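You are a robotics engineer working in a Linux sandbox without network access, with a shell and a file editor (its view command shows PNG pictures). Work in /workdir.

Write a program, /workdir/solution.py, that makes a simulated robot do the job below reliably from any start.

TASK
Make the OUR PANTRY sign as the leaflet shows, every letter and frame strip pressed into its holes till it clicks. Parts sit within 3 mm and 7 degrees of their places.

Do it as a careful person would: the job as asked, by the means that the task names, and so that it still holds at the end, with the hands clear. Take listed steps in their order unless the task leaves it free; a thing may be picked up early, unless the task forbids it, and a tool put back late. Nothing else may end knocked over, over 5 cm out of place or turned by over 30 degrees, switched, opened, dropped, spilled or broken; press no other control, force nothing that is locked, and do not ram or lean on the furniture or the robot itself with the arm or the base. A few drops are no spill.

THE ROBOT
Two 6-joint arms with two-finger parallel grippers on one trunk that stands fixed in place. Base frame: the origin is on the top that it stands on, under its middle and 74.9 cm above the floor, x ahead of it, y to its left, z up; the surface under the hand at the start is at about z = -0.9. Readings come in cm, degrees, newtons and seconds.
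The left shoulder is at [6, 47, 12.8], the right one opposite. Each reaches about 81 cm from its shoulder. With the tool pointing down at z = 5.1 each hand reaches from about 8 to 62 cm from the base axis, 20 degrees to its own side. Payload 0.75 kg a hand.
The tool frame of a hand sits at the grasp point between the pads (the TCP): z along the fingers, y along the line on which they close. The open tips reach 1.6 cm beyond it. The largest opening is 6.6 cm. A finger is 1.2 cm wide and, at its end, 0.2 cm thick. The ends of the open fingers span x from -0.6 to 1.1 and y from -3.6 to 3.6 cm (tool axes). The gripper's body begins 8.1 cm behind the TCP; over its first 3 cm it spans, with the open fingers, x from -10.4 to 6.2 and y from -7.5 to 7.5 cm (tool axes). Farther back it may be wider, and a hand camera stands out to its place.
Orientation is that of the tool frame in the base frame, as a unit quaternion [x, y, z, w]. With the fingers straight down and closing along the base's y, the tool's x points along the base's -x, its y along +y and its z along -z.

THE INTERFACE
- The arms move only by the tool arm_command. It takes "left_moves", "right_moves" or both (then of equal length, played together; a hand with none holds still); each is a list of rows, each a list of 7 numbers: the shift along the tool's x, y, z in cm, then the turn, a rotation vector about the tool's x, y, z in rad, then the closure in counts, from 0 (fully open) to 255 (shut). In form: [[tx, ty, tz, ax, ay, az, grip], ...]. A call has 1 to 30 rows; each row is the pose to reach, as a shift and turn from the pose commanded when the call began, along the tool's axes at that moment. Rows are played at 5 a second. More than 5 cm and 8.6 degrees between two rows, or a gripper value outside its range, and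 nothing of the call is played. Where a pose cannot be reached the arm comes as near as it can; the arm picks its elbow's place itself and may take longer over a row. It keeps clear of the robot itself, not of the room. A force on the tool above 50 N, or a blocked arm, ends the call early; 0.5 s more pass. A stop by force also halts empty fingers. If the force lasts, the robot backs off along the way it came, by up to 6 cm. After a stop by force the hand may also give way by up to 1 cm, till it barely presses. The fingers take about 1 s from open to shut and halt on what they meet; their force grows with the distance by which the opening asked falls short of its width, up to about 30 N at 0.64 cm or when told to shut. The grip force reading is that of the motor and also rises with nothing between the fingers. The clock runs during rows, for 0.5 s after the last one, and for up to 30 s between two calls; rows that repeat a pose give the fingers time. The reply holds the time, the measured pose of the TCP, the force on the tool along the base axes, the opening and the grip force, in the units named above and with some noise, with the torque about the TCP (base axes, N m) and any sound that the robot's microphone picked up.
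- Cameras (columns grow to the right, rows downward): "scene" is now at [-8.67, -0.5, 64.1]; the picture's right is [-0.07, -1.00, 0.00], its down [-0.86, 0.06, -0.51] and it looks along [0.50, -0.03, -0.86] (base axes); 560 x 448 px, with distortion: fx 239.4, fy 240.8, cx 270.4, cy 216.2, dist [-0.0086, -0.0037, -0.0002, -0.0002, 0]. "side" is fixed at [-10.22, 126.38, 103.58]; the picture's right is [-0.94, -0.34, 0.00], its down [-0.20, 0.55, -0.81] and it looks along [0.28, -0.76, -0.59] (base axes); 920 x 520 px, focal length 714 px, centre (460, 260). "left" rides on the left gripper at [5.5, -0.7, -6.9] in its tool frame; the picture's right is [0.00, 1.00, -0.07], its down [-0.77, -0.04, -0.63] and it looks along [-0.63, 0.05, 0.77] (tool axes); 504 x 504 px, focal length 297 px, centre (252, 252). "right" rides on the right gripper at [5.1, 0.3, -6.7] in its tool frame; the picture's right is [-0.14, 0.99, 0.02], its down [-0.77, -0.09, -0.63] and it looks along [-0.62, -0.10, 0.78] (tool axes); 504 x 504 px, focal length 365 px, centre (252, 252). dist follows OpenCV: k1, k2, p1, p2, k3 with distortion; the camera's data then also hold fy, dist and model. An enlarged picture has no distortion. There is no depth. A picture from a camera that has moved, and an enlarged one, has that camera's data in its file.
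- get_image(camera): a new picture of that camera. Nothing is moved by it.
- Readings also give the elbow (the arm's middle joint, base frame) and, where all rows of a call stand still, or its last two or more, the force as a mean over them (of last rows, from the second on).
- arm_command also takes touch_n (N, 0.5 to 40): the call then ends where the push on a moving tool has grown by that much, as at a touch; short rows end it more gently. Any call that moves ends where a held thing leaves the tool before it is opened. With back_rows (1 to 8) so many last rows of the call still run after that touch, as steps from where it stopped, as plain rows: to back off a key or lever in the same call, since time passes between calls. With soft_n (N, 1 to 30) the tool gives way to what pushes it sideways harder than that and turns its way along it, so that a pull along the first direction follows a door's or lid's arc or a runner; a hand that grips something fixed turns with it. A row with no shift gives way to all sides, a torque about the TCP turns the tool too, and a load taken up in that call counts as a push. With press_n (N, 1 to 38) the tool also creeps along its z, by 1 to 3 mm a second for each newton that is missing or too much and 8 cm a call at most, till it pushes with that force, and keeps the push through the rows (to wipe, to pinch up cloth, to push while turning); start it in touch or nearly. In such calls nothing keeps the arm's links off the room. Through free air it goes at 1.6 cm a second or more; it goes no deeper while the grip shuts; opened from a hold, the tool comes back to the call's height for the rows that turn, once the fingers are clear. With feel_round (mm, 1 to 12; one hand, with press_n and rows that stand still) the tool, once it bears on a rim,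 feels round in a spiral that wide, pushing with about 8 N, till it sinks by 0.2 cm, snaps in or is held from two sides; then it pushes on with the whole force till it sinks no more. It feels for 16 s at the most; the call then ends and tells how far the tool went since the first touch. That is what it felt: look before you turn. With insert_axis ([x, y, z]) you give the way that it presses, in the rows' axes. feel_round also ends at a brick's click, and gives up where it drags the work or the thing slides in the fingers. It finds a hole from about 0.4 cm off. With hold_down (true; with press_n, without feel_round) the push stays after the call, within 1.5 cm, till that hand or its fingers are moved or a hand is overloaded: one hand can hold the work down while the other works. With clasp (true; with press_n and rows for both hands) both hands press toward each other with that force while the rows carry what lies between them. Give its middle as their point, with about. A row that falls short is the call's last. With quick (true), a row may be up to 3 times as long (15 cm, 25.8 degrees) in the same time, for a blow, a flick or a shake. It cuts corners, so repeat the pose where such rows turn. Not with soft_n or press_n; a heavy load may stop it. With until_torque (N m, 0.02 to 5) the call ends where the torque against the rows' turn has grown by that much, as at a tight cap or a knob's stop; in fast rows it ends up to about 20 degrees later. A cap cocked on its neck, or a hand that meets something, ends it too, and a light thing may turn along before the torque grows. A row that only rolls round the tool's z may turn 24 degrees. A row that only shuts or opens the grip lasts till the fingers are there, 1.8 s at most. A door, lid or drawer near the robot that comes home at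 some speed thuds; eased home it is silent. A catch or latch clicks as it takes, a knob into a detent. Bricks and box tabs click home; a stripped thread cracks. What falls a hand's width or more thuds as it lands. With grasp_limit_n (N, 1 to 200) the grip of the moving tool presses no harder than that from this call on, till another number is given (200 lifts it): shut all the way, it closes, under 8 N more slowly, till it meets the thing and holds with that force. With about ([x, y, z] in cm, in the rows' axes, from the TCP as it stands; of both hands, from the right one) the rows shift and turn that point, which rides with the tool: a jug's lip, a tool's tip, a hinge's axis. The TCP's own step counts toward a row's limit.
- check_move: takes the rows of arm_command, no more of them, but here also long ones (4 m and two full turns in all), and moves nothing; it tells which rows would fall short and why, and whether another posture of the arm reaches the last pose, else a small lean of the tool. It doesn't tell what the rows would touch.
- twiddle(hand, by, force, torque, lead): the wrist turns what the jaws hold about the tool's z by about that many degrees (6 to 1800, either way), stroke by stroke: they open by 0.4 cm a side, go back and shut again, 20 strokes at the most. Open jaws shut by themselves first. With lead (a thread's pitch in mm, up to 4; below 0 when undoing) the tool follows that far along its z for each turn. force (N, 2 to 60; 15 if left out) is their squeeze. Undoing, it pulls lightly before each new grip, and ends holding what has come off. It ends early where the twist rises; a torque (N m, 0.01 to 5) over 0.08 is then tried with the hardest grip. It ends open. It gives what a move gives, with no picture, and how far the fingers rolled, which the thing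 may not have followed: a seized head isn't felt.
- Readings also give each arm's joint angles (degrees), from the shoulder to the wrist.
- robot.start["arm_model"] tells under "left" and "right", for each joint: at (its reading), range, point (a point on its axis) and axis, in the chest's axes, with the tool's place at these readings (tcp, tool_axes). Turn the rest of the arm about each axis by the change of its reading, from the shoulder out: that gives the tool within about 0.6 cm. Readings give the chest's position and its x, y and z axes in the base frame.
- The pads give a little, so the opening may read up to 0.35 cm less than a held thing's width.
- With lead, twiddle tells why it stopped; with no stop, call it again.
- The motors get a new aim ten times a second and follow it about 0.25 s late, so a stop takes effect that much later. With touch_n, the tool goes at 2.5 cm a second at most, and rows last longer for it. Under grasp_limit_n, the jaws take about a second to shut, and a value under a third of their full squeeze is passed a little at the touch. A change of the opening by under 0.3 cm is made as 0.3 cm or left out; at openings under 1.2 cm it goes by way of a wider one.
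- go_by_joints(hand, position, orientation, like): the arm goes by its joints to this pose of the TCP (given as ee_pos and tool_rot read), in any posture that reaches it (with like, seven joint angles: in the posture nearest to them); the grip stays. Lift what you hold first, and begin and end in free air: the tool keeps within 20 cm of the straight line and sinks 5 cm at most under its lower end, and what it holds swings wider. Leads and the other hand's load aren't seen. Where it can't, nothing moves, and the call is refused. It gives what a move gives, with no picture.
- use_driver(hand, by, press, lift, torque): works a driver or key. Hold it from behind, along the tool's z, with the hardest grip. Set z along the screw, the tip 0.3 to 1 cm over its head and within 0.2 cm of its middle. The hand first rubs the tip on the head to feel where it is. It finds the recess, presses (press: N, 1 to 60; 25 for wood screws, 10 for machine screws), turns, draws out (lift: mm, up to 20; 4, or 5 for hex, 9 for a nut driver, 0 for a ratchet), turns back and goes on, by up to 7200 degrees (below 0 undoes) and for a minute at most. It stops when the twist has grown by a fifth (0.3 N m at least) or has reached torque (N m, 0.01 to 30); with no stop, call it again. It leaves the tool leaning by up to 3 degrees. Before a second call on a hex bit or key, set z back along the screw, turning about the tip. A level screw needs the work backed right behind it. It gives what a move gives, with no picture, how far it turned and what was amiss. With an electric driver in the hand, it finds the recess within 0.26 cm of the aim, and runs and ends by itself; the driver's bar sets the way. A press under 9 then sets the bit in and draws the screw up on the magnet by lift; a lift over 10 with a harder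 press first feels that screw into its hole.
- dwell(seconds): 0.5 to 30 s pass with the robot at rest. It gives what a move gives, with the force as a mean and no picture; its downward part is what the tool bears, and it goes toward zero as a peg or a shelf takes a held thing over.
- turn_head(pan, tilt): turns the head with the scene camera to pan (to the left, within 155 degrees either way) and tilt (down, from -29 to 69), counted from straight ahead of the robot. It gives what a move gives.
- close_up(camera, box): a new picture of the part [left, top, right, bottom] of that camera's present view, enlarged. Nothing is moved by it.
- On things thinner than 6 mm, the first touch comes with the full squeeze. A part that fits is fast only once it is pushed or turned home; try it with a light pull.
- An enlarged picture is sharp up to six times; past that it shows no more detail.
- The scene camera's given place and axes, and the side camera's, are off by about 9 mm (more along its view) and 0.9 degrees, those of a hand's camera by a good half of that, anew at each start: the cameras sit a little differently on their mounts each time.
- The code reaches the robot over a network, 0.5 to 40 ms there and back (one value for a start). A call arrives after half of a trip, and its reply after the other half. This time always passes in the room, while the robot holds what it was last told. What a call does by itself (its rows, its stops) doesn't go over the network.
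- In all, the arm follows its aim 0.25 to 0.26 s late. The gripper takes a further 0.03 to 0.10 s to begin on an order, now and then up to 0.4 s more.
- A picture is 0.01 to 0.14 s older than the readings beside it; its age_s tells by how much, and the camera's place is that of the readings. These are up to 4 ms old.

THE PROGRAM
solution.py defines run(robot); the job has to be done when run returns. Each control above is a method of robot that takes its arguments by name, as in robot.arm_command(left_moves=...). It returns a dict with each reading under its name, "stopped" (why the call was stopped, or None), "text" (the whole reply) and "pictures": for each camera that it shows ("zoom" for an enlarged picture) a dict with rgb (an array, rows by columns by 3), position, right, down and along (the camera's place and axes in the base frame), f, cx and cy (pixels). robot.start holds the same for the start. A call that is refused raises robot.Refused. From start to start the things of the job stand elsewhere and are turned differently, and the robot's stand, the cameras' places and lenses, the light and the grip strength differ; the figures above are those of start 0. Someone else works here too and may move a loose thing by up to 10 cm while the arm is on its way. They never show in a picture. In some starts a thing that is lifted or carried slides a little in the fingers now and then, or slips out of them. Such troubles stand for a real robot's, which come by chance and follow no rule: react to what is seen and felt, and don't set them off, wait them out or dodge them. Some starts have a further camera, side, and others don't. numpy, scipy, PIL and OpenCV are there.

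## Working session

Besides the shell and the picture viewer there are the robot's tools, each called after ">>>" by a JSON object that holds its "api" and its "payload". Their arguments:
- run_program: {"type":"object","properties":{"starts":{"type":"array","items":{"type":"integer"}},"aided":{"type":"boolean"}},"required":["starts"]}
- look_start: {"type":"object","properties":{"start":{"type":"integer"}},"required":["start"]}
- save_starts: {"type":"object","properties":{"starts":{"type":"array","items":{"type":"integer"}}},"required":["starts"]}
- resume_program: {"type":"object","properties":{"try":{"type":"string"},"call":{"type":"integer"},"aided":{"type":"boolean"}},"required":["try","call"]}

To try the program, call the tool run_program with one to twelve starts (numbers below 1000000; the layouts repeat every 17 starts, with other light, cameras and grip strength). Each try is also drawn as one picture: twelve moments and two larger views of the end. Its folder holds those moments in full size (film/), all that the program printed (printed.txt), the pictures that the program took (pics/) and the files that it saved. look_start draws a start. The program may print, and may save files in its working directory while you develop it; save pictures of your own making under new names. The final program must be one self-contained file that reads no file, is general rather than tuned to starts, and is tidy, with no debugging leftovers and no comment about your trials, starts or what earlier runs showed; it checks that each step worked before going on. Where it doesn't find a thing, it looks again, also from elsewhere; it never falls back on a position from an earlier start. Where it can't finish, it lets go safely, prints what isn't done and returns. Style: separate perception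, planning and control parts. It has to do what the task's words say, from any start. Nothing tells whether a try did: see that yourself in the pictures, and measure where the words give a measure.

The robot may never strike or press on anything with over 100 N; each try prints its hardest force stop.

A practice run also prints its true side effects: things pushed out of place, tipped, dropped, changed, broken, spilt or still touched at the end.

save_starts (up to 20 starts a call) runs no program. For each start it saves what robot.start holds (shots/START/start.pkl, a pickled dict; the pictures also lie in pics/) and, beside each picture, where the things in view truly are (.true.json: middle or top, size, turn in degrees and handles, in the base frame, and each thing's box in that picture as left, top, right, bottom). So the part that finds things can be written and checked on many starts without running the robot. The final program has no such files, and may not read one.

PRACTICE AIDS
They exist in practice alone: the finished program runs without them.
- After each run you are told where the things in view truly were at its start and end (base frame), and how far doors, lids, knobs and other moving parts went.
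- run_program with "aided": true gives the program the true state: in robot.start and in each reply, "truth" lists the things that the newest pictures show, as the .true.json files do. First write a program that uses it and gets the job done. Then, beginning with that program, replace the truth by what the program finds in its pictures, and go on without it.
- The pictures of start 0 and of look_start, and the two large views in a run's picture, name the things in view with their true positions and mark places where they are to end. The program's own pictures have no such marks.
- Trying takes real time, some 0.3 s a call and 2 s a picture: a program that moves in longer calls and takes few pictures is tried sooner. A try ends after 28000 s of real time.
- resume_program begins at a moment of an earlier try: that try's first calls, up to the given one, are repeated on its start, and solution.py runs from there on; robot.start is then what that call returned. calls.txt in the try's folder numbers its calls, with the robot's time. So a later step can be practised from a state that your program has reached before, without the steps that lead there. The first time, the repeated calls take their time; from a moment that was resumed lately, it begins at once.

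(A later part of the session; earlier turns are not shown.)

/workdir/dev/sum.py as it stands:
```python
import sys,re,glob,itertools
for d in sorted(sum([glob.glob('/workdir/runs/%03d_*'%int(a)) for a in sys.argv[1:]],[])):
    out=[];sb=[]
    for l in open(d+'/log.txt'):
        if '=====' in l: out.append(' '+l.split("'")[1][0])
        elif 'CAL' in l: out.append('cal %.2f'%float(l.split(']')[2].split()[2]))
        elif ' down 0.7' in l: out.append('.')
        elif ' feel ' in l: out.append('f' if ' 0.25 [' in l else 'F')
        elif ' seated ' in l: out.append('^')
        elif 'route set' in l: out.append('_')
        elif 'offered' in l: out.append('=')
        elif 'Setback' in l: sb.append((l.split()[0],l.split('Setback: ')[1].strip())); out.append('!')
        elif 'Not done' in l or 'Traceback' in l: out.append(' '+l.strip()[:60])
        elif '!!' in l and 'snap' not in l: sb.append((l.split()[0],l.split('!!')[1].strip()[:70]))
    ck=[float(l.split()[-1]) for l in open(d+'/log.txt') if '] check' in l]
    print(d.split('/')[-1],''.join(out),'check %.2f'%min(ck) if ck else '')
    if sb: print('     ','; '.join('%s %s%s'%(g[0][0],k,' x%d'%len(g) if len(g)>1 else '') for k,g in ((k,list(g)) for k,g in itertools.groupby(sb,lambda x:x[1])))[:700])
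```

>>> {"api": "run_program", "payload": {"starts": [52,54,57,59,60,61,62,63,64,65,66,67], "aided": true}}

```text
start 52: the program ran to its end; ended at 760 s after 503 calls; force stops 0; side effects: none; picture: runs/018_start52/film.png
truly, at the start (base frame, cm): sign board middle [32.2, -2.3, -0.1], turned 2.0 degrees; o-shaped letter middle [31.8, 26.4, 1.0], turned 91.0 degrees; u-shaped letter middle [23.3, 32.2, 1.0], turned -89.0 degrees; r-shaped letter middle [40.2, 26.9, 1.0], turned 91.0 degrees; p-shaped letter middle [31.6, 32.4, 1.0], turned -89.0 degrees; a-shaped letter middle [23.6, 20.2, 1.0], turned -89.0 degrees; n-shaped letter middle [40.0, 32.5, 1.0], turned 91.0 degrees; t-shaped letter middle [31.9, 20.4, 1.0], turned -89.0 degrees; r-shaped letter middle [23.5, 26.6, 1.0], turned 91.0 degrees; y-shaped letter middle [40.3, 20.5, 1.0], turned -89.0 degrees; long frame strip middle [36.7, -28.4, 1.2], turned -177.0 degrees; long frame strip middle [37.2, -37.3, 1.2], turned -177.0 degrees; short frame strip middle [36.9, -32.9, 1.2], turned 93.0 degrees; short frame strip middle [37.4, -41.8, 1.2], turned 93.0 degrees; pantry sign leaflet middle [62.3, -0.9, 12.5], turned -87.0 degrees; letter board middle [31.8, 26.4, 0.0], turned -89.0 degrees
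truly, at the end (base frame, cm): sign board middle [32.2, -2.3, -0.1], turned 2.0 degrees; o-shaped letter middle [27.0, 1.4, 0.9], turned -179.0 degrees; u-shaped letter middle [32.1, 1.6, 0.9], turned 2.0 degrees; r-shaped letter middle [37.2, 1.7, 0.9], turned 2.0 degrees; p-shaped letter middle [19.8, -6.6, 0.9], turned 2.0 degrees; a-shaped letter middle [24.8, -6.4, 0.9], turned 2.0 degrees; n-shaped letter middle [29.8, -6.3, 0.9], turned 2.0 degrees; t-shaped letter middle [34.8, -6.1, 0.9], turned 2.0 degrees; r-shaped letter middle [39.9, -6.0, 0.9], turned 1.0 degrees; y-shaped letter middle [44.9, -5.8, 0.9], turned 2.0 degrees; long frame strip middle [31.9, 7.5, 1.1], turned -178.0 degrees; long frame strip middle [32.5, -12.2, 1.1], turned -178.0 degrees; short frame strip middle [49.3, -1.8, 1.1], turned 2.0 degrees; short frame strip middle [15.1, -2.8, 1.1], turned -178.0 degrees; frame board middle [37.0, -35.1, 0.0], turned -87.0 degrees; striped tea towel middle [16.6, -86.0, 1.7], its own corners [[28.1, -92.3, 0.8], [16.3, -80.5, -0.1], [20.2, -79.8, 0.9], [9.1, -97.7, -0.1]], 29% lying open

start 54: the program ran to its end; ended at 750 s after 501 calls; force stops 0; side effects: none; picture: runs/018_start54/film.png
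truly, at the start (base frame, cm): sign board middle [30.7, -0.6, 0.1], turned 173.0 degrees; o-shaped letter middle [35.7, 29.3, 1.1], turned -92.0 degrees; u-shaped letter middle [28.4, 35.0, 1.1], turned -92.0 degrees; r-shaped letter middle [43.1, 28.9, 1.1], turned -92.0 degrees; p-shaped letter middle [35.8, 34.7, 1.1], turned -93.0 degrees; a-shaped letter middle [27.9, 24.2, 1.1], turned -92.0 degrees; n-shaped letter middle [43.3, 34.4, 1.1], turned 88.0 degrees; t-shaped letter middle [35.4, 23.9, 1.1], turned -92.0 degrees; r-shaped letter middle [28.2, 29.6, 1.1], turned -92.0 degrees; y-shaped letter middle [42.9, 23.6, 1.1], turned -92.0 degrees; long frame strip middle [21.4, -20.9, 1.3], turned 179.0 degrees; long frame strip middle [21.2, -28.9, 1.3], turned 179.0 degrees; short frame strip middle [21.3, -24.9, 1.3], turned 89.0 degrees; short frame strip middle [21.1, -33.0, 1.3], turned 89.0 degrees; letter board middle [35.6, 29.3, 0.2], turned -92.0 degrees; pantry sign leaflet middle [59.0, -5.5, 12.8], turned -99.0 degrees
truly, at the end (base frame, cm): sign board middle [30.8, -0.9, 0.1], turned 173.0 degrees; o-shaped letter middle [34.9, -4.9, 1.1], turned 172.0 degrees; u-shaped letter middle [30.3, -4.3, 1.1], turned 173.0 degrees; r-shaped letter middle [24.5, 3.5, 1.1], turned 173.0 degrees; p-shaped letter middle [42.4, 1.2, 1.1], turned 173.0 degrees; a-shaped letter middle [37.9, 1.8, 1.1], turned 172.0 degrees; n-shaped letter middle [33.5, 2.3, 1.1], turned 173.0 degrees; t-shaped letter middle [29.0, 2.9, 1.1], turned 173.0 degrees; r-shaped letter middle [25.7, -3.7, 1.1], turned 173.0 degrees; y-shaped letter middle [20.0, 4.0, 1.1], turned 173.0 degrees; long frame strip middle [31.9, 7.9, 1.2], turned 173.0 degrees; long frame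 strip middle [29.7, -9.6, 1.2], turned 173.0 degrees; short frame strip middle [46.0, -2.8, 1.2], turned 173.0 degrees; short frame strip middle [15.6, 1.1, 1.2], turned 173.0 degrees; striped tea towel middle [-0.4, -74.6, 2.0], its own corners [[9.7, -82.9, 1.1], [0.3, -69.1, 0.2], [4.2, -69.1, 1.2], [-10.0, -84.6, 0.2]], 29% lying open; letter board middle [35.5, 29.3, 0.2], turned -92.0 degrees

start 57: the program ran to its end; ended at 787 s after 517 calls; force stops 0; side effects: none; picture: runs/018_start57/film.png
truly, at the start (base frame, cm): sign board middle [37.3, -3.0, 0.0], turned -84.0 degrees; o-shaped letter middle [34.0, 24.7, 1.0], turned 100.0 degrees; u-shaped letter middle [25.7, 28.5, 1.0], turned -79.0 degrees; r-shaped letter middle [41.3, 26.1, 1.0], turned -79.0 degrees; p-shaped letter middle [33.0, 30.0, 1.0], turned -79.0 degrees; a-shaped letter middle [27.8, 18.1, 1.0], turned -79.0 degrees; n-shaped letter middle [40.2, 31.4, 1.0], turned 101.0 degrees; t-shaped letter middle [35.1, 19.6, 1.0], turned -79.0 degrees; r-shaped letter middle [26.8, 23.3, 1.0], turned -79.0 degrees; y-shaped letter middle [42.3, 21.0, 1.0], turned -79.0 degrees; long frame strip middle [29.1, -27.1, 1.1], turned -176.0 degrees; long frame strip middle [34.5, -39.0, 1.2], turned 168.0 degrees; short frame strip middle [35.4, -35.1, 1.2], turned 78.0 degrees; short frame strip middle [33.7, -42.9, 1.2], turned 78.0 degrees; letter board middle [34.0, 24.7, 0.0], turned -79.0 degrees; pantry sign leaflet middle [59.9, 1.2, 12.6], turned -91.0 degrees
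truly, at the end (base frame, cm): sign board middle [36.9, -2.7, 0.0], turned -84.0 degrees; o-shaped letter middle [39.8, 2.2, 0.9], turned 96.0 degrees; u-shaped letter middle [40.3, -2.3, 0.9], turned -83.0 degrees; r-shaped letter middle [34.2, -9.7, 0.9], turned -84.0 degrees; p-shaped letter middle [32.2, 8.0, 0.9], turned -84.0 degrees; a-shaped letter middle [32.7, 3.6, 0.9], turned -83.0 degrees; n-shaped letter middle [33.2, -0.9, 0.9], turned 96.0 degrees; t-shaped letter middle [33.7, -5.3, 0.9], turned -84.0 degrees; r-shaped letter middle [40.8, -6.8, 0.9], turned -84.0 degrees; y-shaped letter middle [34.7, -14.1, 0.9], turned -84.0 degrees; long frame strip middle [28.2, -3.6, 1.1], turned -84.0 degrees; long frame strip middle [45.6, -1.7, 1.1], turned 96.0 degrees; short frame strip middle [35.2, 12.4, 1.1], turned 96.0 degrees; short frame strip middle [38.6, -17.7, 1.1], turned 96.0 degrees; frame board middle [35.0, -37.0, 0.0], turned -102.0 degrees; striped tea towel middle [11.1, -84.2, 1.8], its own corners [[22.1, -91.2, 1.0], [11.1, -78.6, 0.1], [15.0, -78.2, 1.1], [2.8, -95.3, 0.1]], 29% lying open

start 59: the program ran to its end; ended at 643 s after 412 calls; force stops 0; side effects: none; picture: runs/018_start59/film.png
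truly, at the start (base frame, cm): sign board middle [27.0, 0.8, 0.0], turned -85.0 degrees; o-shaped letter middle [32.2, 30.2, 1.0], turned 92.0 degrees; u-shaped letter middle [24.2, 35.5, 1.0], turned -88.0 degrees; r-shaped letter middle [39.9, 30.4, 1.0], turned -88.0 degrees; p-shaped letter middle [31.9, 35.8, 1.0], turned -89.0 degrees; a-shaped letter middle [24.6, 24.4, 1.0], turned -88.0 degrees; n-shaped letter middle [39.7, 36.0, 1.0], turned 92.0 degrees; t-shaped letter middle [32.3, 24.7, 1.0], turned -88.0 degrees; r-shaped letter middle [24.4, 29.9, 1.0], turned -88.0 degrees; y-shaped letter middle [40.0, 24.9, 1.0], turned -88.0 degrees; long frame strip middle [33.5, -25.9, 1.2], turned -162.0 degrees; long frame strip middle [36.1, -33.8, 1.2], turned -162.0 degrees; short frame strip middle [34.6, -19.1, 0.1], turned 94.0 degrees; short frame strip middle [37.4, -37.8, 1.2], turned 108.0 degrees; pantry sign leaflet middle [59.6, 9.0, 12.6], turned -83.0 degrees; letter board middle [32.1, 30.2, 0.0], turned -88.0 degrees
truly, at the end (base frame, cm): sign board middle [27.0, 0.7, 0.0], turned -85.0 degrees; o-shaped letter middle [30.2, 5.8, 0.9], turned 96.0 degrees; u-shaped letter middle [30.6, 1.1, 0.9], turned -85.0 degrees; r-shaped letter middle [24.0, -6.6, 0.9], turned -85.0 degrees; p-shaped letter middle [22.4, 12.0, 0.9], turned -85.0 degrees; a-shaped letter middle [22.8, 7.4, 0.9], turned -85.0 degrees; n-shaped letter middle [23.2, 2.7, 0.9], turned 95.0 degrees; t-shaped letter middle [23.6, -1.9, 0.9], turned -85.0 degrees; r-shaped letter middle [31.0, -3.7, 0.9], turned -84.0 degrees; y-shaped letter middle [24.5, -11.2, 0.9], turned -85.0 degrees; long frame strip middle [17.9, -0.1, 1.1], turned -85.0 degrees; long frame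 strip middle [36.1, 1.6, 1.1], turned -85.0 degrees; short frame strip middle [25.6, 16.5, 1.1], turned -85.0 degrees; short frame strip middle [28.5, -15.1, 1.1], turned 95.0 degrees; striped tea towel middle [12.1, -78.5, 1.8], its own corners [[23.3, -85.2, 0.9], [12.0, -73.0, 0.0], [15.9, -72.5, 1.0], [4.1, -89.8, 0.0]], 29% lying open; frame board middle [35.4, -31.8, 0.0], turned -72.0 degrees

start 60: the program ran to its end; ended at 744 s after 483 calls; force stops 0; side effects: none; picture: runs/018_start60/film.png
truly, at the start (base frame, cm): sign board middle [27.6, -2.0, -0.2], turned 172.0 degrees; o-shaped letter middle [32.7, 26.9, 0.8], turned 82.0 degrees; u-shaped letter middle [26.1, 33.2, 0.8], turned -98.0 degrees; r-shaped letter middle [40.0, 25.7, 0.8], turned -98.0 degrees; p-shaped letter middle [33.4, 32.2, 0.8], turned -99.0 degrees; a-shaped letter middle [24.5, 22.6, 0.8], turned -98.0 degrees; n-shaped letter middle [40.8, 31.0, 0.8], turned 82.0 degrees; t-shaped letter middle [31.9, 21.6, 0.8], turned -98.0 degrees; r-shaped letter middle [25.3, 27.9, 0.8], turned -98.0 degrees; y-shaped letter middle [39.3, 20.5, 0.8], turned -98.0 degrees; long frame strip middle [39.5, -32.4, 1.0], turned 180.0 degrees; long frame strip middle [39.5, -40.5, 1.0], turned 180.0 degrees; short frame strip middle [39.5, -36.5, 1.0], turned 90.0 degrees; short frame strip middle [41.8, -22.4, 0.0], turned -93.0 degrees; letter board middle [32.7, 26.9, -0.1], turned -98.0 degrees; pantry sign leaflet middle [62.7, 1.5, 12.5], turned -91.0 degrees
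truly, at the end (base frame, cm): sign board middle [27.5, -2.1, -0.2], turned 172.0 degrees; o-shaped letter middle [31.6, -6.2, 0.8], turned -8.0 degrees; u-shaped letter middle [27.1, -5.5, 0.8], turned 171.0 degrees; r-shaped letter middle [21.4, 2.3, 0.8], turned 172.0 degrees; p-shaped letter middle [39.2, -0.2, 0.8], turned 172.0 degrees; a-shaped letter middle [34.7, 0.4, 0.8], turned 172.0 degrees; n-shaped letter middle [30.3, 1.0, 0.8], turned 172.0 degrees; t-shaped letter middle [25.8, 1.7, 0.8], turned 172.0 degrees; r-shaped letter middle [22.5, -4.9, 0.8], turned 172.0 degrees; y-shaped letter middle [16.9, 2.9, 0.8], turned 172.0 degrees; long frame strip middle [26.3, -10.8, 0.9], turned 172.0 degrees; long frame strip middle [28.8, 6.6, 0.9], turned 172.0 degrees; short frame strip middle [42.7, -4.2, 0.9], turned 172.0 degrees; short frame strip middle [12.4, 0.1, 0.9], turned -8.0 degrees; frame board middle [39.5, -38.5, -0.1], turned -90.0 degrees; striped tea towel middle [11.9, -81.1, 1.7], its own corners [[23.0, -87.9, 0.8], [11.8, -75.5, -0.1], [15.7, -75.0, 0.9], [3.7, -92.3, -0.1]], 29% lying open

start 61: the program ran to its end; ended at 1058 s after 624 calls; force stops 0; side effects: none; picture: runs/018_start61/film.png
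truly, at the start (base frame, cm): sign board middle [31.1, -11.8, 0.4], turned 173.0 degrees; o-shaped letter middle [40.7, 20.8, 1.4], turned -100.0 degrees; u-shaped letter middle [34.5, 27.3, 1.4], turned -100.0 degrees; r-shaped letter middle [47.9, 19.4, 1.4], turned -101.0 degrees; p-shaped letter middle [41.7, 26.0, 1.4], turned -101.0 degrees; a-shaped letter middle [32.6, 17.0, 1.4], turned -101.0 degrees; n-shaped letter middle [48.9, 24.7, 1.4], turned 79.0 degrees; t-shaped letter middle [39.8, 15.7, 1.4], turned -100.0 degrees; r-shaped letter middle [33.5, 22.1, 1.4], turned -101.0 degrees; y-shaped letter middle [46.9, 14.3, 1.4], turned -100.0 degrees; long frame strip middle [34.9, -34.1, 1.6], turned 172.0 degrees; long frame strip middle [33.8, -41.9, 1.6], turned 172.0 degrees; short frame strip middle [38.0, -28.8, 0.6], turned 86.0 degrees; short frame strip middle [33.3, -45.8, 1.6], turned 82.0 degrees; letter board middle [40.7, 20.8, 0.5], turned -100.0 degrees; frame board middle [34.1, -40.0, 0.5], turned -98.0 degrees
truly, at the end (base frame, cm): sign board middle [31.1, -11.8, 0.4], turned 173.0 degrees; o-shaped letter middle [35.2, -15.7, 1.3], turned 173.0 degrees; u-shaped letter middle [30.7, -15.2, 1.3], turned 173.0 degrees; r-shaped letter middle [25.0, -7.6, 1.3], turned 173.0 degrees; p-shaped letter middle [42.4, -9.7, 1.3], turned 172.0 degrees; a-shaped letter middle [38.1, -9.2, 1.3], turned 173.0 degrees; n-shaped letter middle [33.7, -8.7, 1.3], turned -7.0 degrees; t-shaped letter middle [29.4, -8.1, 1.3], turned 173.0 degrees; r-shaped letter middle [26.2, -14.6, 1.3], turned 173.0 degrees; y-shaped letter middle [20.7, -7.1, 1.3], turned 173.0 degrees; long frame strip middle [32.2, -3.2, 1.5], turned 173.0 degrees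; long frame strip middle [30.1, -20.3, 1.5], turned 173.0 degrees; short frame strip middle [16.3, -9.9, 1.5], turned -7.0 degrees; short frame strip middle [46.0, -13.6, 1.5], turned 173.0 degrees; frame board middle [34.1, -40.0, 0.5], turned -98.0 degrees; striped tea towel middle [5.6, -84.1, 2.3], its own corners [[15.8, -92.2, 1.4], [6.1, -78.6, 0.5], [10.1, -78.6, 1.5], [-3.8, -94.4, 0.5]], 29% lying open

start 62: the program ran to its end; ended at 724 s after 463 calls; force stops 0; side effects: none; picture: runs/018_start62/film.png
truly, at the start (base frame, cm): sign board middle [29.2, -6.6, 0.3], turned -30.0 degrees; o-shaped letter middle [33.7, 23.1, 1.3], turned 95.0 degrees; u-shaped letter middle [26.0, 27.7, 1.3], turned -85.0 degrees; r-shaped letter middle [40.9, 23.6, 1.3], turned -85.0 degrees; p-shaped letter middle [33.2, 28.3, 1.3], turned -86.0 degrees; a-shaped letter middle [26.8, 17.3, 1.3], turned -85.0 degrees; n-shaped letter middle [40.5, 28.9, 1.3], turned 94.0 degrees; t-shaped letter middle [34.1, 17.9, 1.3], turned -84.0 degrees; r-shaped letter middle [26.4, 22.5, 1.3], turned -85.0 degrees; y-shaped letter middle [41.3, 18.5, 1.3], turned -85.0 degrees; long frame strip middle [38.4, -32.8, 1.5], turned -179.0 degrees; long frame strip middle [38.6, -40.6, 1.5], turned -179.0 degrees; short frame strip middle [39.0, -25.9, 0.5], turned -82.0 degrees; short frame strip middle [38.7, -44.5, 1.5], turned 91.0 degrees; letter board middle [33.6, 23.1, 0.4], turned -85.0 degrees; pantry sign leaflet middle [60.1, -5.5, 13.0], turned -86.0 degrees
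truly, at the end (base frame, cm): sign board middle [28.7, -6.2, 0.3], turned -29.0 degrees; o-shaped letter middle [26.4, -1.1, 1.2], turned 151.0 degrees; u-shaped letter middle [30.3, -3.3, 1.2], turned -29.0 degrees; r-shaped letter middle [32.8, -12.4, 1.2], turned -30.0 degrees; p-shaped letter middle [17.4, -4.0, 1.2], turned -29.0 degrees; a-shaped letter middle [21.3, -6.1, 1.2], turned -29.0 degrees; n-shaped letter middle [25.1, -8.2, 1.2], turned 151.0 degrees; t-shaped letter middle [29.0, -10.3, 1.2], turned -29.0 degrees; r-shaped letter middle [34.2, -5.4, 1.2], turned -28.0 degrees; y-shaped letter middle [36.7, -14.5, 1.2], turned -28.0 degrees; long frame strip middle [24.6, -13.8, 1.4], turned 151.0 degrees; long frame strip middle [32.8, 1.3, 1.4], turned 151.0 degrees; short frame strip middle [15.6, 0.9, 1.4], turned -29.0 degrees; short frame strip middle [41.8, -13.4, 1.4], turned 151.0 degrees; frame board middle [38.6, -38.6, 0.4], turned -89.0 degrees; striped tea towel middle [11.3, -85.6, 2.2], its own corners [[22.4, -92.5, 1.4], [11.2, -80.1, 0.4], [15.1, -79.6, 1.5], [3.1, -96.8, 0.4]], 29% lying open

start 63: the program ran to its end; ended at 988 s after 607 calls; force stops 0; side effects: none; picture: runs/018_start63/film.png
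truly, at the start (base frame, cm): sign board middle [34.5, -9.4, 0.1], turned 173.0 degrees; o-shaped letter middle [39.2, 24.9, 1.2], turned 82.0 degrees; u-shaped letter middle [32.0, 31.6, 1.2], turned -97.0 degrees; r-shaped letter middle [47.0, 23.8, 1.2], turned -98.0 degrees; p-shaped letter middle [39.9, 30.6, 1.2], turned -98.0 degrees; a-shaped letter middle [30.5, 20.3, 1.2], turned -98.0 degrees; n-shaped letter middle [47.8, 29.6, 1.2], turned 82.0 degrees; t-shaped letter middle [38.4, 19.2, 1.2], turned -98.0 degrees; r-shaped letter middle [31.2, 25.9, 1.2], turned -98.0 degrees; y-shaped letter middle [46.3, 18.2, 1.2], turned -98.0 degrees; long frame strip middle [36.7, -30.5, 1.4], turned 174.0 degrees; long frame strip middle [35.8, -39.0, 1.4], turned 174.0 degrees; short frame strip middle [36.3, -34.8, 1.4], turned 84.0 degrees; short frame strip middle [35.3, -43.3, 1.4], turned 84.0 degrees; letter board middle [39.2, 24.9, 0.2], turned -98.0 degrees; frame board middle [36.0, -36.9, 0.2], turned -96.0 degrees
truly, at the end (base frame, cm): sign board middle [34.5, -9.6, 0.1], turned 172.0 degrees; o-shaped letter middle [38.9, -13.9, 1.1], turned -7.0 degrees; u-shaped letter middle [34.0, -13.3, 1.1], turned 173.0 degrees; r-shaped letter middle [27.8, -4.9, 1.1], turned 172.0 degrees; p-shaped letter middle [46.9, -7.5, 1.1], turned 172.0 degrees; a-shaped letter middle [42.1, -6.8, 1.1], turned 173.0 degrees; n-shaped letter middle [37.4, -6.2, 1.1], turned -8.0 degrees; t-shaped letter middle [32.6, -5.6, 1.1], turned 173.0 degrees; r-shaped letter middle [29.1, -12.6, 1.1], turned 173.0 degrees; y-shaped letter middle [23.1, -4.3, 1.1], turned 173.0 degrees; long frame strip middle [33.3, -18.9, 1.3], turned 172.0 degrees; long frame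 strip middle [35.7, -0.3, 1.3], turned 172.0 degrees; short frame strip middle [18.3, -7.4, 1.3], turned 172.0 degrees; short frame strip middle [50.7, -11.7, 1.3], turned 172.0 degrees; frame board middle [36.0, -36.9, 0.2], turned -96.0 degrees; striped tea towel middle [7.0, -82.5, 1.9], its own corners [[17.4, -90.5, 1.1], [7.5, -77.0, 0.1], [11.4, -76.9, 1.2], [-2.2, -92.9, 0.1]], 29% lying open

start 64: the program ran to its end; ended at 711 s after 457 calls; force stops 0; side effects: none; picture: runs/018_start64/film.png
truly, at the start (base frame, cm): sign board middle [26.3, 3.0, 0.5], turned -95.0 degrees; o-shaped letter middle [31.7, 33.0, 1.5], turned 89.0 degrees; u-shaped letter middle [24.4, 38.5, 1.5], turned -91.0 degrees; r-shaped letter middle [39.1, 32.8, 1.5], turned -92.0 degrees; p-shaped letter middle [31.8, 38.3, 1.5], turned -92.0 degrees; a-shaped letter middle [24.2, 27.9, 1.5], turned -91.0 degrees; n-shaped letter middle [39.2, 38.2, 1.5], turned 88.0 degrees; t-shaped letter middle [31.6, 27.7, 1.5], turned -91.0 degrees; r-shaped letter middle [24.3, 33.2, 1.5], turned -92.0 degrees; y-shaped letter middle [38.9, 27.5, 1.5], turned -91.0 degrees; long frame strip middle [24.0, -22.7, 1.6], turned 179.0 degrees; long frame strip middle [23.9, -30.7, 1.6], turned 179.0 degrees; short frame strip middle [23.9, -26.7, 1.6], turned 89.0 degrees; short frame strip middle [21.7, -16.0, 0.6], turned -94.0 degrees; pantry sign leaflet middle [53.5, 4.0, 13.1], turned -103.0 degrees; letter board middle [31.7, 33.0, 0.5], turned -91.0 degrees
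truly, at the end (base frame, cm): sign board middle [26.2, 3.0, 0.5], turned -95.0 degrees; o-shaped letter middle [30.0, 7.2, 1.4], turned 86.0 degrees; u-shaped letter middle [29.7, 2.7, 1.4], turned -95.0 degrees; r-shaped letter middle [22.2, -3.4, 1.4], turned -95.0 degrees; p-shaped letter middle [23.7, 14.4, 1.4], turned -95.0 degrees; a-shaped letter middle [23.3, 9.9, 1.4], turned -94.0 degrees; n-shaped letter middle [22.9, 5.5, 1.4], turned 85.0 degrees; t-shaped letter middle [22.6, 1.0, 1.4], turned -95.0 degrees; r-shaped letter middle [29.3, -1.8, 1.4], turned -94.0 degrees; y-shaped letter middle [21.9, -7.8, 1.4], turned -95.0 degrees; long frame strip middle [34.9, 2.3, 1.6], turned -95.0 degrees; long frame strip middle [17.5, 3.7, 1.6], turned -95.0 degrees; short frame strip middle [25.0, -12.1, 1.6], turned 85.0 degrees; short frame strip middle [27.4, 18.1, 1.6], turned 85.0 degrees; letter board middle [31.5, 33.1, 0.5], turned -91.0 degrees; frame board middle [23.9, -28.7, 0.5], turned -91.0 degrees

start 65: the program ran to its end; ended at 971 s after 661 calls; force stops 0; side effects: none; picture: runs/018_start65/film.png
truly, at the start (base frame, cm): sign board middle [21.9, 0.1, 0.0], turned 94.0 degrees; o-shaped letter middle [26.1, 30.6, 1.0], turned 89.0 degrees; u-shaped letter middle [18.5, 36.3, 1.0], turned -91.0 degrees; r-shaped letter middle [33.8, 30.5, 1.0], turned -91.0 degrees; p-shaped letter middle [26.1, 36.2, 1.0], turned -91.0 degrees; a-shaped letter middle [18.3, 25.2, 1.0], turned -91.0 degrees; n-shaped letter middle [33.9, 36.1, 1.0], turned 89.0 degrees; t-shaped letter middle [26.0, 25.1, 1.0], turned -91.0 degrees; r-shaped letter middle [18.4, 30.7, 1.0], turned -91.0 degrees; y-shaped letter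 middle [33.7, 25.0, 1.0], turned -91.0 degrees; long frame strip middle [19.3, -22.3, 1.2], turned 173.0 degrees; long frame strip middle [18.3, -30.5, 1.2], turned 173.0 degrees; short frame strip middle [18.8, -26.4, 1.2], turned 83.0 degrees; short frame strip middle [17.8, -34.6, 1.2], turned 83.0 degrees; pantry sign leaflet middle [49.3, 6.4, 12.6], turned -96.0 degrees; letter board middle [26.1, 30.6, 0.0], turned -91.0 degrees
truly, at the end (base frame, cm): sign board middle [21.9, -0.8, 0.0], turned 95.0 degrees; o-shaped letter middle [18.7, -5.8, 0.9], turned 94.0 degrees; u-shaped letter middle [18.3, -1.1, 0.9], turned 95.0 degrees; r-shaped letter middle [17.9, 3.7, 0.9], turned 96.0 degrees; p-shaped letter middle [26.5, -12.0, 0.9], turned 96.0 degrees; a-shaped letter middle [26.1, -7.4, 0.9], turned 95.0 degrees; n-shaped letter middle [25.7, -2.8, 0.9], turned 95.0 degrees; t-shaped letter middle [25.3, 1.9, 0.9], turned 96.0 degrees; r-shaped letter middle [24.9, 6.5, 0.9], turned 94.0 degrees; y-shaped letter middle [24.4, 11.1, 0.9], turned 95.0 degrees; long frame strip middle [30.9, 0.1, 1.1], turned 95.0 degrees; long frame strip middle [12.8, -1.6, 1.1], turned 95.0 degrees; short frame strip middle [23.3, -16.5, 1.1], turned 95.0 degrees; short frame strip middle [20.5, 15.0, 1.1], turned 95.0 degrees; letter board middle [26.0, 30.7, 0.0], turned -90.0 degrees; frame board middle [18.5, -28.5, 0.0], turned -97.0 degrees

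start 66: the program ran to its end; ended at 490 s after 219 calls; force stops 0; side effects: none; picture: runs/018_start66/film.png
truly, at the start (base frame, cm): sign board middle [32.7, 7.6, -0.2], turned -5.0 degrees; o-shaped letter middle [40.8, 35.8, 0.9], turned 98.0 degrees; u-shaped letter middle [31.7, 40.6, 0.9], turned -82.0 degrees; r-shaped letter middle [49.1, 37.0, 0.9], turned -82.0 degrees; p-shaped letter middle [39.9, 41.8, 0.9], turned -82.0 degrees; a-shaped letter middle [33.4, 28.7, 0.9], turned -82.0 degrees; n-shaped letter middle [48.2, 43.0, 0.9], turned 98.0 degrees; t-shaped letter middle [41.7, 29.9, 0.9], turned -82.0 degrees; r-shaped letter middle [32.5, 34.6, 0.9], turned -82.0 degrees; y-shaped letter middle [49.9, 31.1, 0.9], turned -82.0 degrees; long frame strip middle [28.6, -22.4, 1.1], turned 164.0 degrees; long frame strip middle [26.2, -31.1, 1.1], turned 164.0 degrees; short frame strip middle [27.4, -26.7, 1.1], turned 74.0 degrees; short frame strip middle [29.0, -12.8, -0.1], turned -92.0 degrees; letter board middle [40.8, 35.8, -0.2], turned -82.0 degrees; frame board middle [26.8, -28.9, -0.2], turned -106.0 degrees
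truly, at the end (base frame, cm): sign board middle [32.7, 7.6, -0.2], turned -5.0 degrees; o-shaped letter middle [40.7, 35.8, 0.9], turned 98.0 degrees; u-shaped letter middle [33.0, 11.5, 0.8], turned -6.0 degrees; r-shaped letter middle [49.0, 37.0, 0.9], turned -82.0 degrees; p-shaped letter middle [39.8, 41.8, 0.9], turned -82.0 degrees; a-shaped letter middle [33.3, 28.7, 0.9], turned -82.0 degrees; n-shaped letter middle [48.1, 43.0, 0.9], turned 98.0 degrees; t-shaped letter middle [41.6, 29.9, 0.9], turned -82.0 degrees; r-shaped letter middle [32.6, 34.6, 0.9], turned -82.0 degrees; y-shaped letter middle [49.9, 31.1, 0.9], turned -82.0 degrees; long frame strip middle [28.6, -22.4, 1.1], turned 164.0 degrees; long frame strip middle [26.2, -31.1, 1.1], turned 164.0 degrees; short frame strip middle [27.4, -26.7, 1.1], turned 74.0 degrees; short frame strip middle [29.0, -12.8, -0.1], turned -92.0 degrees; striped tea towel middle [9.2, -71.0, 1.5], its own corners [[19.8, -78.6, 0.7], [9.6, -65.4, -0.2], [13.5, -65.2, 0.8], [0.3, -81.6, -0.2]], 29% lying open; letter board middle [40.7, 35.8, -0.2], turned -82.0 degrees

start 67: the program ran to its end; ended at 1035 s after 598 calls; force stops 0; side effects: none; picture: runs/018_start67/film.png
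truly, at the start (base frame, cm): sign board middle [36.3, -8.0, 0.0], turned 2.0 degrees; o-shaped letter middle [37.4, 26.6, 1.1], turned 99.0 degrees; u-shaped letter middle [28.1, 31.2, 1.1], turned -81.0 degrees; r-shaped letter middle [45.6, 27.9, 1.1], turned -81.0 degrees; p-shaped letter middle [36.4, 32.6, 1.1], turned -81.0 degrees; a-shaped letter middle [30.1, 19.3, 1.1], turned -81.0 degrees; n-shaped letter middle [44.7, 34.0, 1.1], turned 99.0 degrees; t-shaped letter middle [38.4, 20.7, 1.1], turned -81.0 degrees; r-shaped letter middle [29.1, 25.2, 1.1], turned -81.0 degrees; y-shaped letter middle [43.7, 14.8, 0.3], turned -94.0 degrees; long frame strip middle [41.7, -27.8, 1.3], turned -178.0 degrees; long frame strip middle [42.0, -36.9, 1.3], turned -178.0 degrees; short frame strip middle [41.8, -32.4, 1.3], turned 92.0 degrees; short frame strip middle [42.1, -41.4, 1.3], turned 92.0 degrees; letter board middle [37.4, 26.6, 0.0], turned -81.0 degrees; frame board middle [41.9, -34.6, 0.0], turned -88.0 degrees
truly, at the end (base frame, cm): sign board middle [36.3, -7.8, 0.0], turned 2.0 degrees; o-shaped letter middle [31.0, -4.1, 1.0], turned -178.0 degrees; u-shaped letter middle [36.2, -3.9, 1.0], turned 2.0 degrees; r-shaped letter middle [41.3, -3.7, 1.0], turned 3.0 degrees; p-shaped letter middle [23.9, -12.3, 1.0], turned 3.0 degrees; a-shaped letter middle [28.9, -12.1, 1.0], turned 2.0 degrees; n-shaped letter middle [34.0, -11.9, 1.0], turned 2.0 degrees; t-shaped letter middle [39.0, -11.6, 1.0], turned 2.0 degrees; r-shaped letter middle [44.1, -11.5, 1.0], turned 2.0 degrees; y-shaped letter middle [49.1, -11.2, 1.0], turned 2.0 degrees; long frame strip middle [36.7, -17.7, 1.2], turned -178.0 degrees; long frame strip middle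 [35.9, 2.0, 1.2], turned -178.0 degrees; short frame strip middle [53.5, -7.1, 1.2], turned 3.0 degrees; short frame strip middle [19.2, -8.5, 1.2], turned -178.0 degrees; striped tea towel middle [16.8, -82.4, 1.7], its own corners [[28.1, -89.0, 0.9], [16.6, -76.8, 0.0], [20.5, -76.2, 1.0], [8.9, -93.7, 0.0]], 29% lying open; frame board middle [41.9, -34.6, 0.0], turned -88.0 degrees
```

```bash
cd /workdir && cp -r src dev/src_v4 && python3 dev/sum.py 18 | cut -c1-260; cat dev/lg.sh; W=200 dev/lg.sh 018_start66 60 220 | head -60
```

```text
018_start52 cal 0.36 U.ff R.^ O. A.^ N. P. R.ff T.ff Y_. l. l. s. s. check 0.80
018_start54 cal 0.42 U. R.ff^ O.ffff A.^ N. P. R. T. Y. l. l=. s. s. check 0.50
018_start57 cal 0.34 U.f R.^ O. A.^ N. P. R.^ T. Y.ff l. l. s. s. check 0.84
018_start59 cal 0.45 U. R. O. A. N. P. R. T. Y. l. l. s=. s.ff check 0.84
018_start60 cal 0.40 U. R.^ O.f A. N.^ P. R. T. Y.ff l. l. s.fff s=. check 0.80
018_start61 cal 0.56 U.^ R_.^ O_. A.^ N.^ P_. R. T.^ Y. l.^ l.^ s.^ s=.^ check 0.75
018_start62 cal 0.40 U. R.ffffFFFF.f O. A. N. P. R.ff T. Y_. l. l. s=. s. check 0.84
018_start63 cal 0.44 U. R_.^ O_.^ A.^ N.^ P_. R. T. Y. l.^ l.^ s.fff^ s. check 0.53
018_start64 cal 0.39 U. R.^ O. A. N. P. R. T. Y. l. l. s=! s=. s. check 0.89
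      [372] ['the left wrist leant on something, up to 4 N'] None; [372] the fingers did not get the short strip
018_start65 cal 0.49 U.fff^ R.^ O.^ A.^ N.^ P.ffffFFFF.f^ R.f^ T. Y.^ l.^ l.^ s.^ s=.^ check 0.88
018_start66 cal 0.98 U.ffff^^^ R! R! R! R! R! R! [219] Not done: R, O, A, N, P, R, T, Y, long strip, long str 
      [146] the fingers met something on their way to the R x4; [206] the fingers did not get the R; [218] the fingers met something on their way to the R
018_start67 cal 0.38 U. R.f^ O. A.f^ N. P.^ R_.f^ T_. Y__. l. l. s. s.fff check 0.84
#!/bin/bash
# lg.sh run_folder from to [pattern]
awk -F'[][]' -v a=$2 -v b=$3 '($2+0>=a&&$2+0<=b)' /workdir/runs/$1/log.txt | grep -- "${4:-.}" | sed 's/np.float[0-9]*//g; s/  */ /g' | cut -c1-${W:-130}
[60] home 0 [ 1.06 -0.23 -0.12 1.07 -0.23 -0.13]
[66] grasp [ 0.88 -0.23 -0.1 ] [ 0.9 -0.2 -0.07] 0.6 -0.134331050616451 [ 4.28 -1.35 -0.4 ]
[70] sign 1.0 [-0.01 0.01 0. -0. -0. -0. ] 0.85 [-0.01 0.15 -0.06 0.04 0.04 0.05]
[70] load 0.85 [-0. 1.13 -0.52 -1.82 0.65 0. ]
[72] home 0.25 [ 0.88 -1.12 1.4 0.87 -1.11 1.37]
[73] home 0.15 [ 0.8 -1.04 1.31 0.79 -1.03 1.29]
[74] home 0.1 [ 0.71 -0.97 1.19 0.7 -0.95 1.16]
[75] home 0.05 [ 0.6 -0.89 0.9 0.59 -0.88 0.86]
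[76] home 0 [ 0.62 -0.69 0.75 0.61 -0.68 0.75]
[77] home 0 [ 0.52 -0.61 0.61 0.51 -0.6 0.6 ]
[78] down 0.7 [ 0.36 -0.51 1.06 0.35 -0.51 1.04] [ 0.7 -0.5 2.6]
[79] down 0.45 [ 0.43 -0.61 1.11 0.43 -0.6 1.09] [ 5.1 -6.6 -0.9]
[80] down 0.2 [ 0.37 -0.53 0.65 0.37 -0.53 0.64] [ 0.1 -0.9 1.7]
[81] feel 0.25 [ 0.59 -1.08 1.13 0.76 -1.25 1.1 ] [-3.4 4.3 1.2]
[82] feel 0.25 [ 0.63 -0.66 0.8 0.61 -0.64 0.78] [ 4.8 -6.1 -1.1]
[83] feel 0.25 [ 0.46 -1.09 1.16 0.26 -0.91 1.14] [-3.6 4.9 -0.5]
[84] feel 0.25 [ 0.35 -0.64 0.64 0.35 -0.64 0.61] [ 2.4 -5.1 -2.3]
[85] down -0.1 [ 0.37 -0.46 0.22 0.37 -0.47 0.2 ] [-0.7 1.1 1.4]
[86] press 7.0 [-0.03 -0.02 -0.13] [-3.68 5.51 9.3 ]
[87] press 14.0 [-0.03 -0.02 -0.13] [-3.53 4.01 7.46]
[88] press 21.0 [-0.03 -0.02 -0.13] [-0.98 1.29 9.72]
[89] press 28.0 [-0.02 -0.03 -0.14] [-0.22 0.33 17.82]
[90] press 34.08779348309298 [-0.02 -0.04 -0.14] [-1.84 2.67 20.34]
[91] press 38.78937006006361 [-0.01 -0.04 -0.14] [ 0.41 -0.61 26.35]
[92] press 41.78937006006361 [-0.02 -0.03 -0.18] [-0.17 -0.13 27.91]
[93] press 44.78937006006361 [-0. -0.04 -0.16] [-5.48 6.69 24.45]
[100] seated left 0.6 3.499999999999999 0.94 [-0.06 0.05 0.15 0.03 1.93 -0.17]
[102] home 0.25 [ 0.39 -0.41 0.84]
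[103] home 0.15 [ 0.18 -0.23 0.52]
[104] home 0.1 [ 0.2 -0.21 0.43]
[105] home 0.05 [ 0.11 -0.09 0.19]
[107] press 7.0 [-0.07 0.08 -0.61] [ 0.6 -0.74 1.94]
[108] press 14.0 [ 0.7 -0.86 0.51] [-1.08 1.45 -2.37]
[109] press 21.0 [-0.12 0.31 -0.86] [ 3.53 -4.14 3.77]
[113] seated left 0.5 3.3 0.92 [-0.08 0.02 0.07 0.36 -0.27 -0.35]
[115] home 0.25 [-0.05 -0.12 0.28]
[117] press 7.0 [-0.12 0.16 -0.73] [ 0.3 -0.09 1.94]
[118] press 14.0 [ 0.39 -0.51 0.2 ] [-0.58 0.76 -3.07]
[119] press 21.0 [-0.21 0.34 -0.82] [ 1.86 -3.37 0.5 ]
[123] seated left 1.0 0.0 0.9 [-0.03 0.01 0.1 0.08 2.16 -0.42]
[125] home 0.25 [ 0.16 -0.07 0.4 ]
[126] home 0.15 [ 0.02 -0.02 0.17]
[128] press 7.0 [-0.07 0.09 -0.67] [ 0.33 -0.14 2.36]
[129] press 14.0 [ 0.55 -0.59 0.17] [-1.29 1.29 -2.29]
[130] press 21.0 [-0.08 0.24 -0.76] [ 3.86 -4.67 4.2 ]
[131] press 28.0 [ 0.25 -0.11 -0.26] [-3.25 4.07 -0.66]
[132] press 35.0 [-0.02 0.25 -0.79] [ 4.18 -3.94 11.41]
[133] press 42.0 [ 0.11 0.14 -0.77] [-3.98 5.04 6.41]
[134] !! ['heard: snap'] None
[134] press 49.0 [-0.01 0.2 -0.86] [ 6.65 -7.39 18.11]
[136] ===== ('R', 4.825, 3.615, 0) 221.7
[136] route insert left 0.8 4.814167428127869 [ 0. 0. -1.]
[138] hover 0.84 [-0.09 0.12 -0.01 -0.01 0.01 0.46] False
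[140] home 0.25 [-0.25 0.18 -0.43 -0.26 0.18 -0.54]
[141] home 0.15 [ 0.57 -0.22 0.16 0.57 -0.23 0.19]
[142] home 0.1 [-0.1 0.11 -0.14 -0.1 0.11 -0.16]
[146] Setback: the fingers met something on their way to the R
[148] ===== ('R', 4.825, 3.615, 0) 236.7
[150] sign 0.9866888519134775 [ 0.01 -0. -0. -0. -0. 0. ]
[152] stock P[39.9 41.5]0.91 R[32.5 34.3]0.83 A[33.3 28.3]0.87 R[49.1 36.6]0.89 O[40.8 35.6]0.93 T[41.5 29.6]0.94 N[48.3 42.8]0.94 Y[49.9 30.7]0.98 s[ 27.8 -12.5]0.97 s[ 27. -27.3]1.00 l[ 25.7 -31.6]1
```

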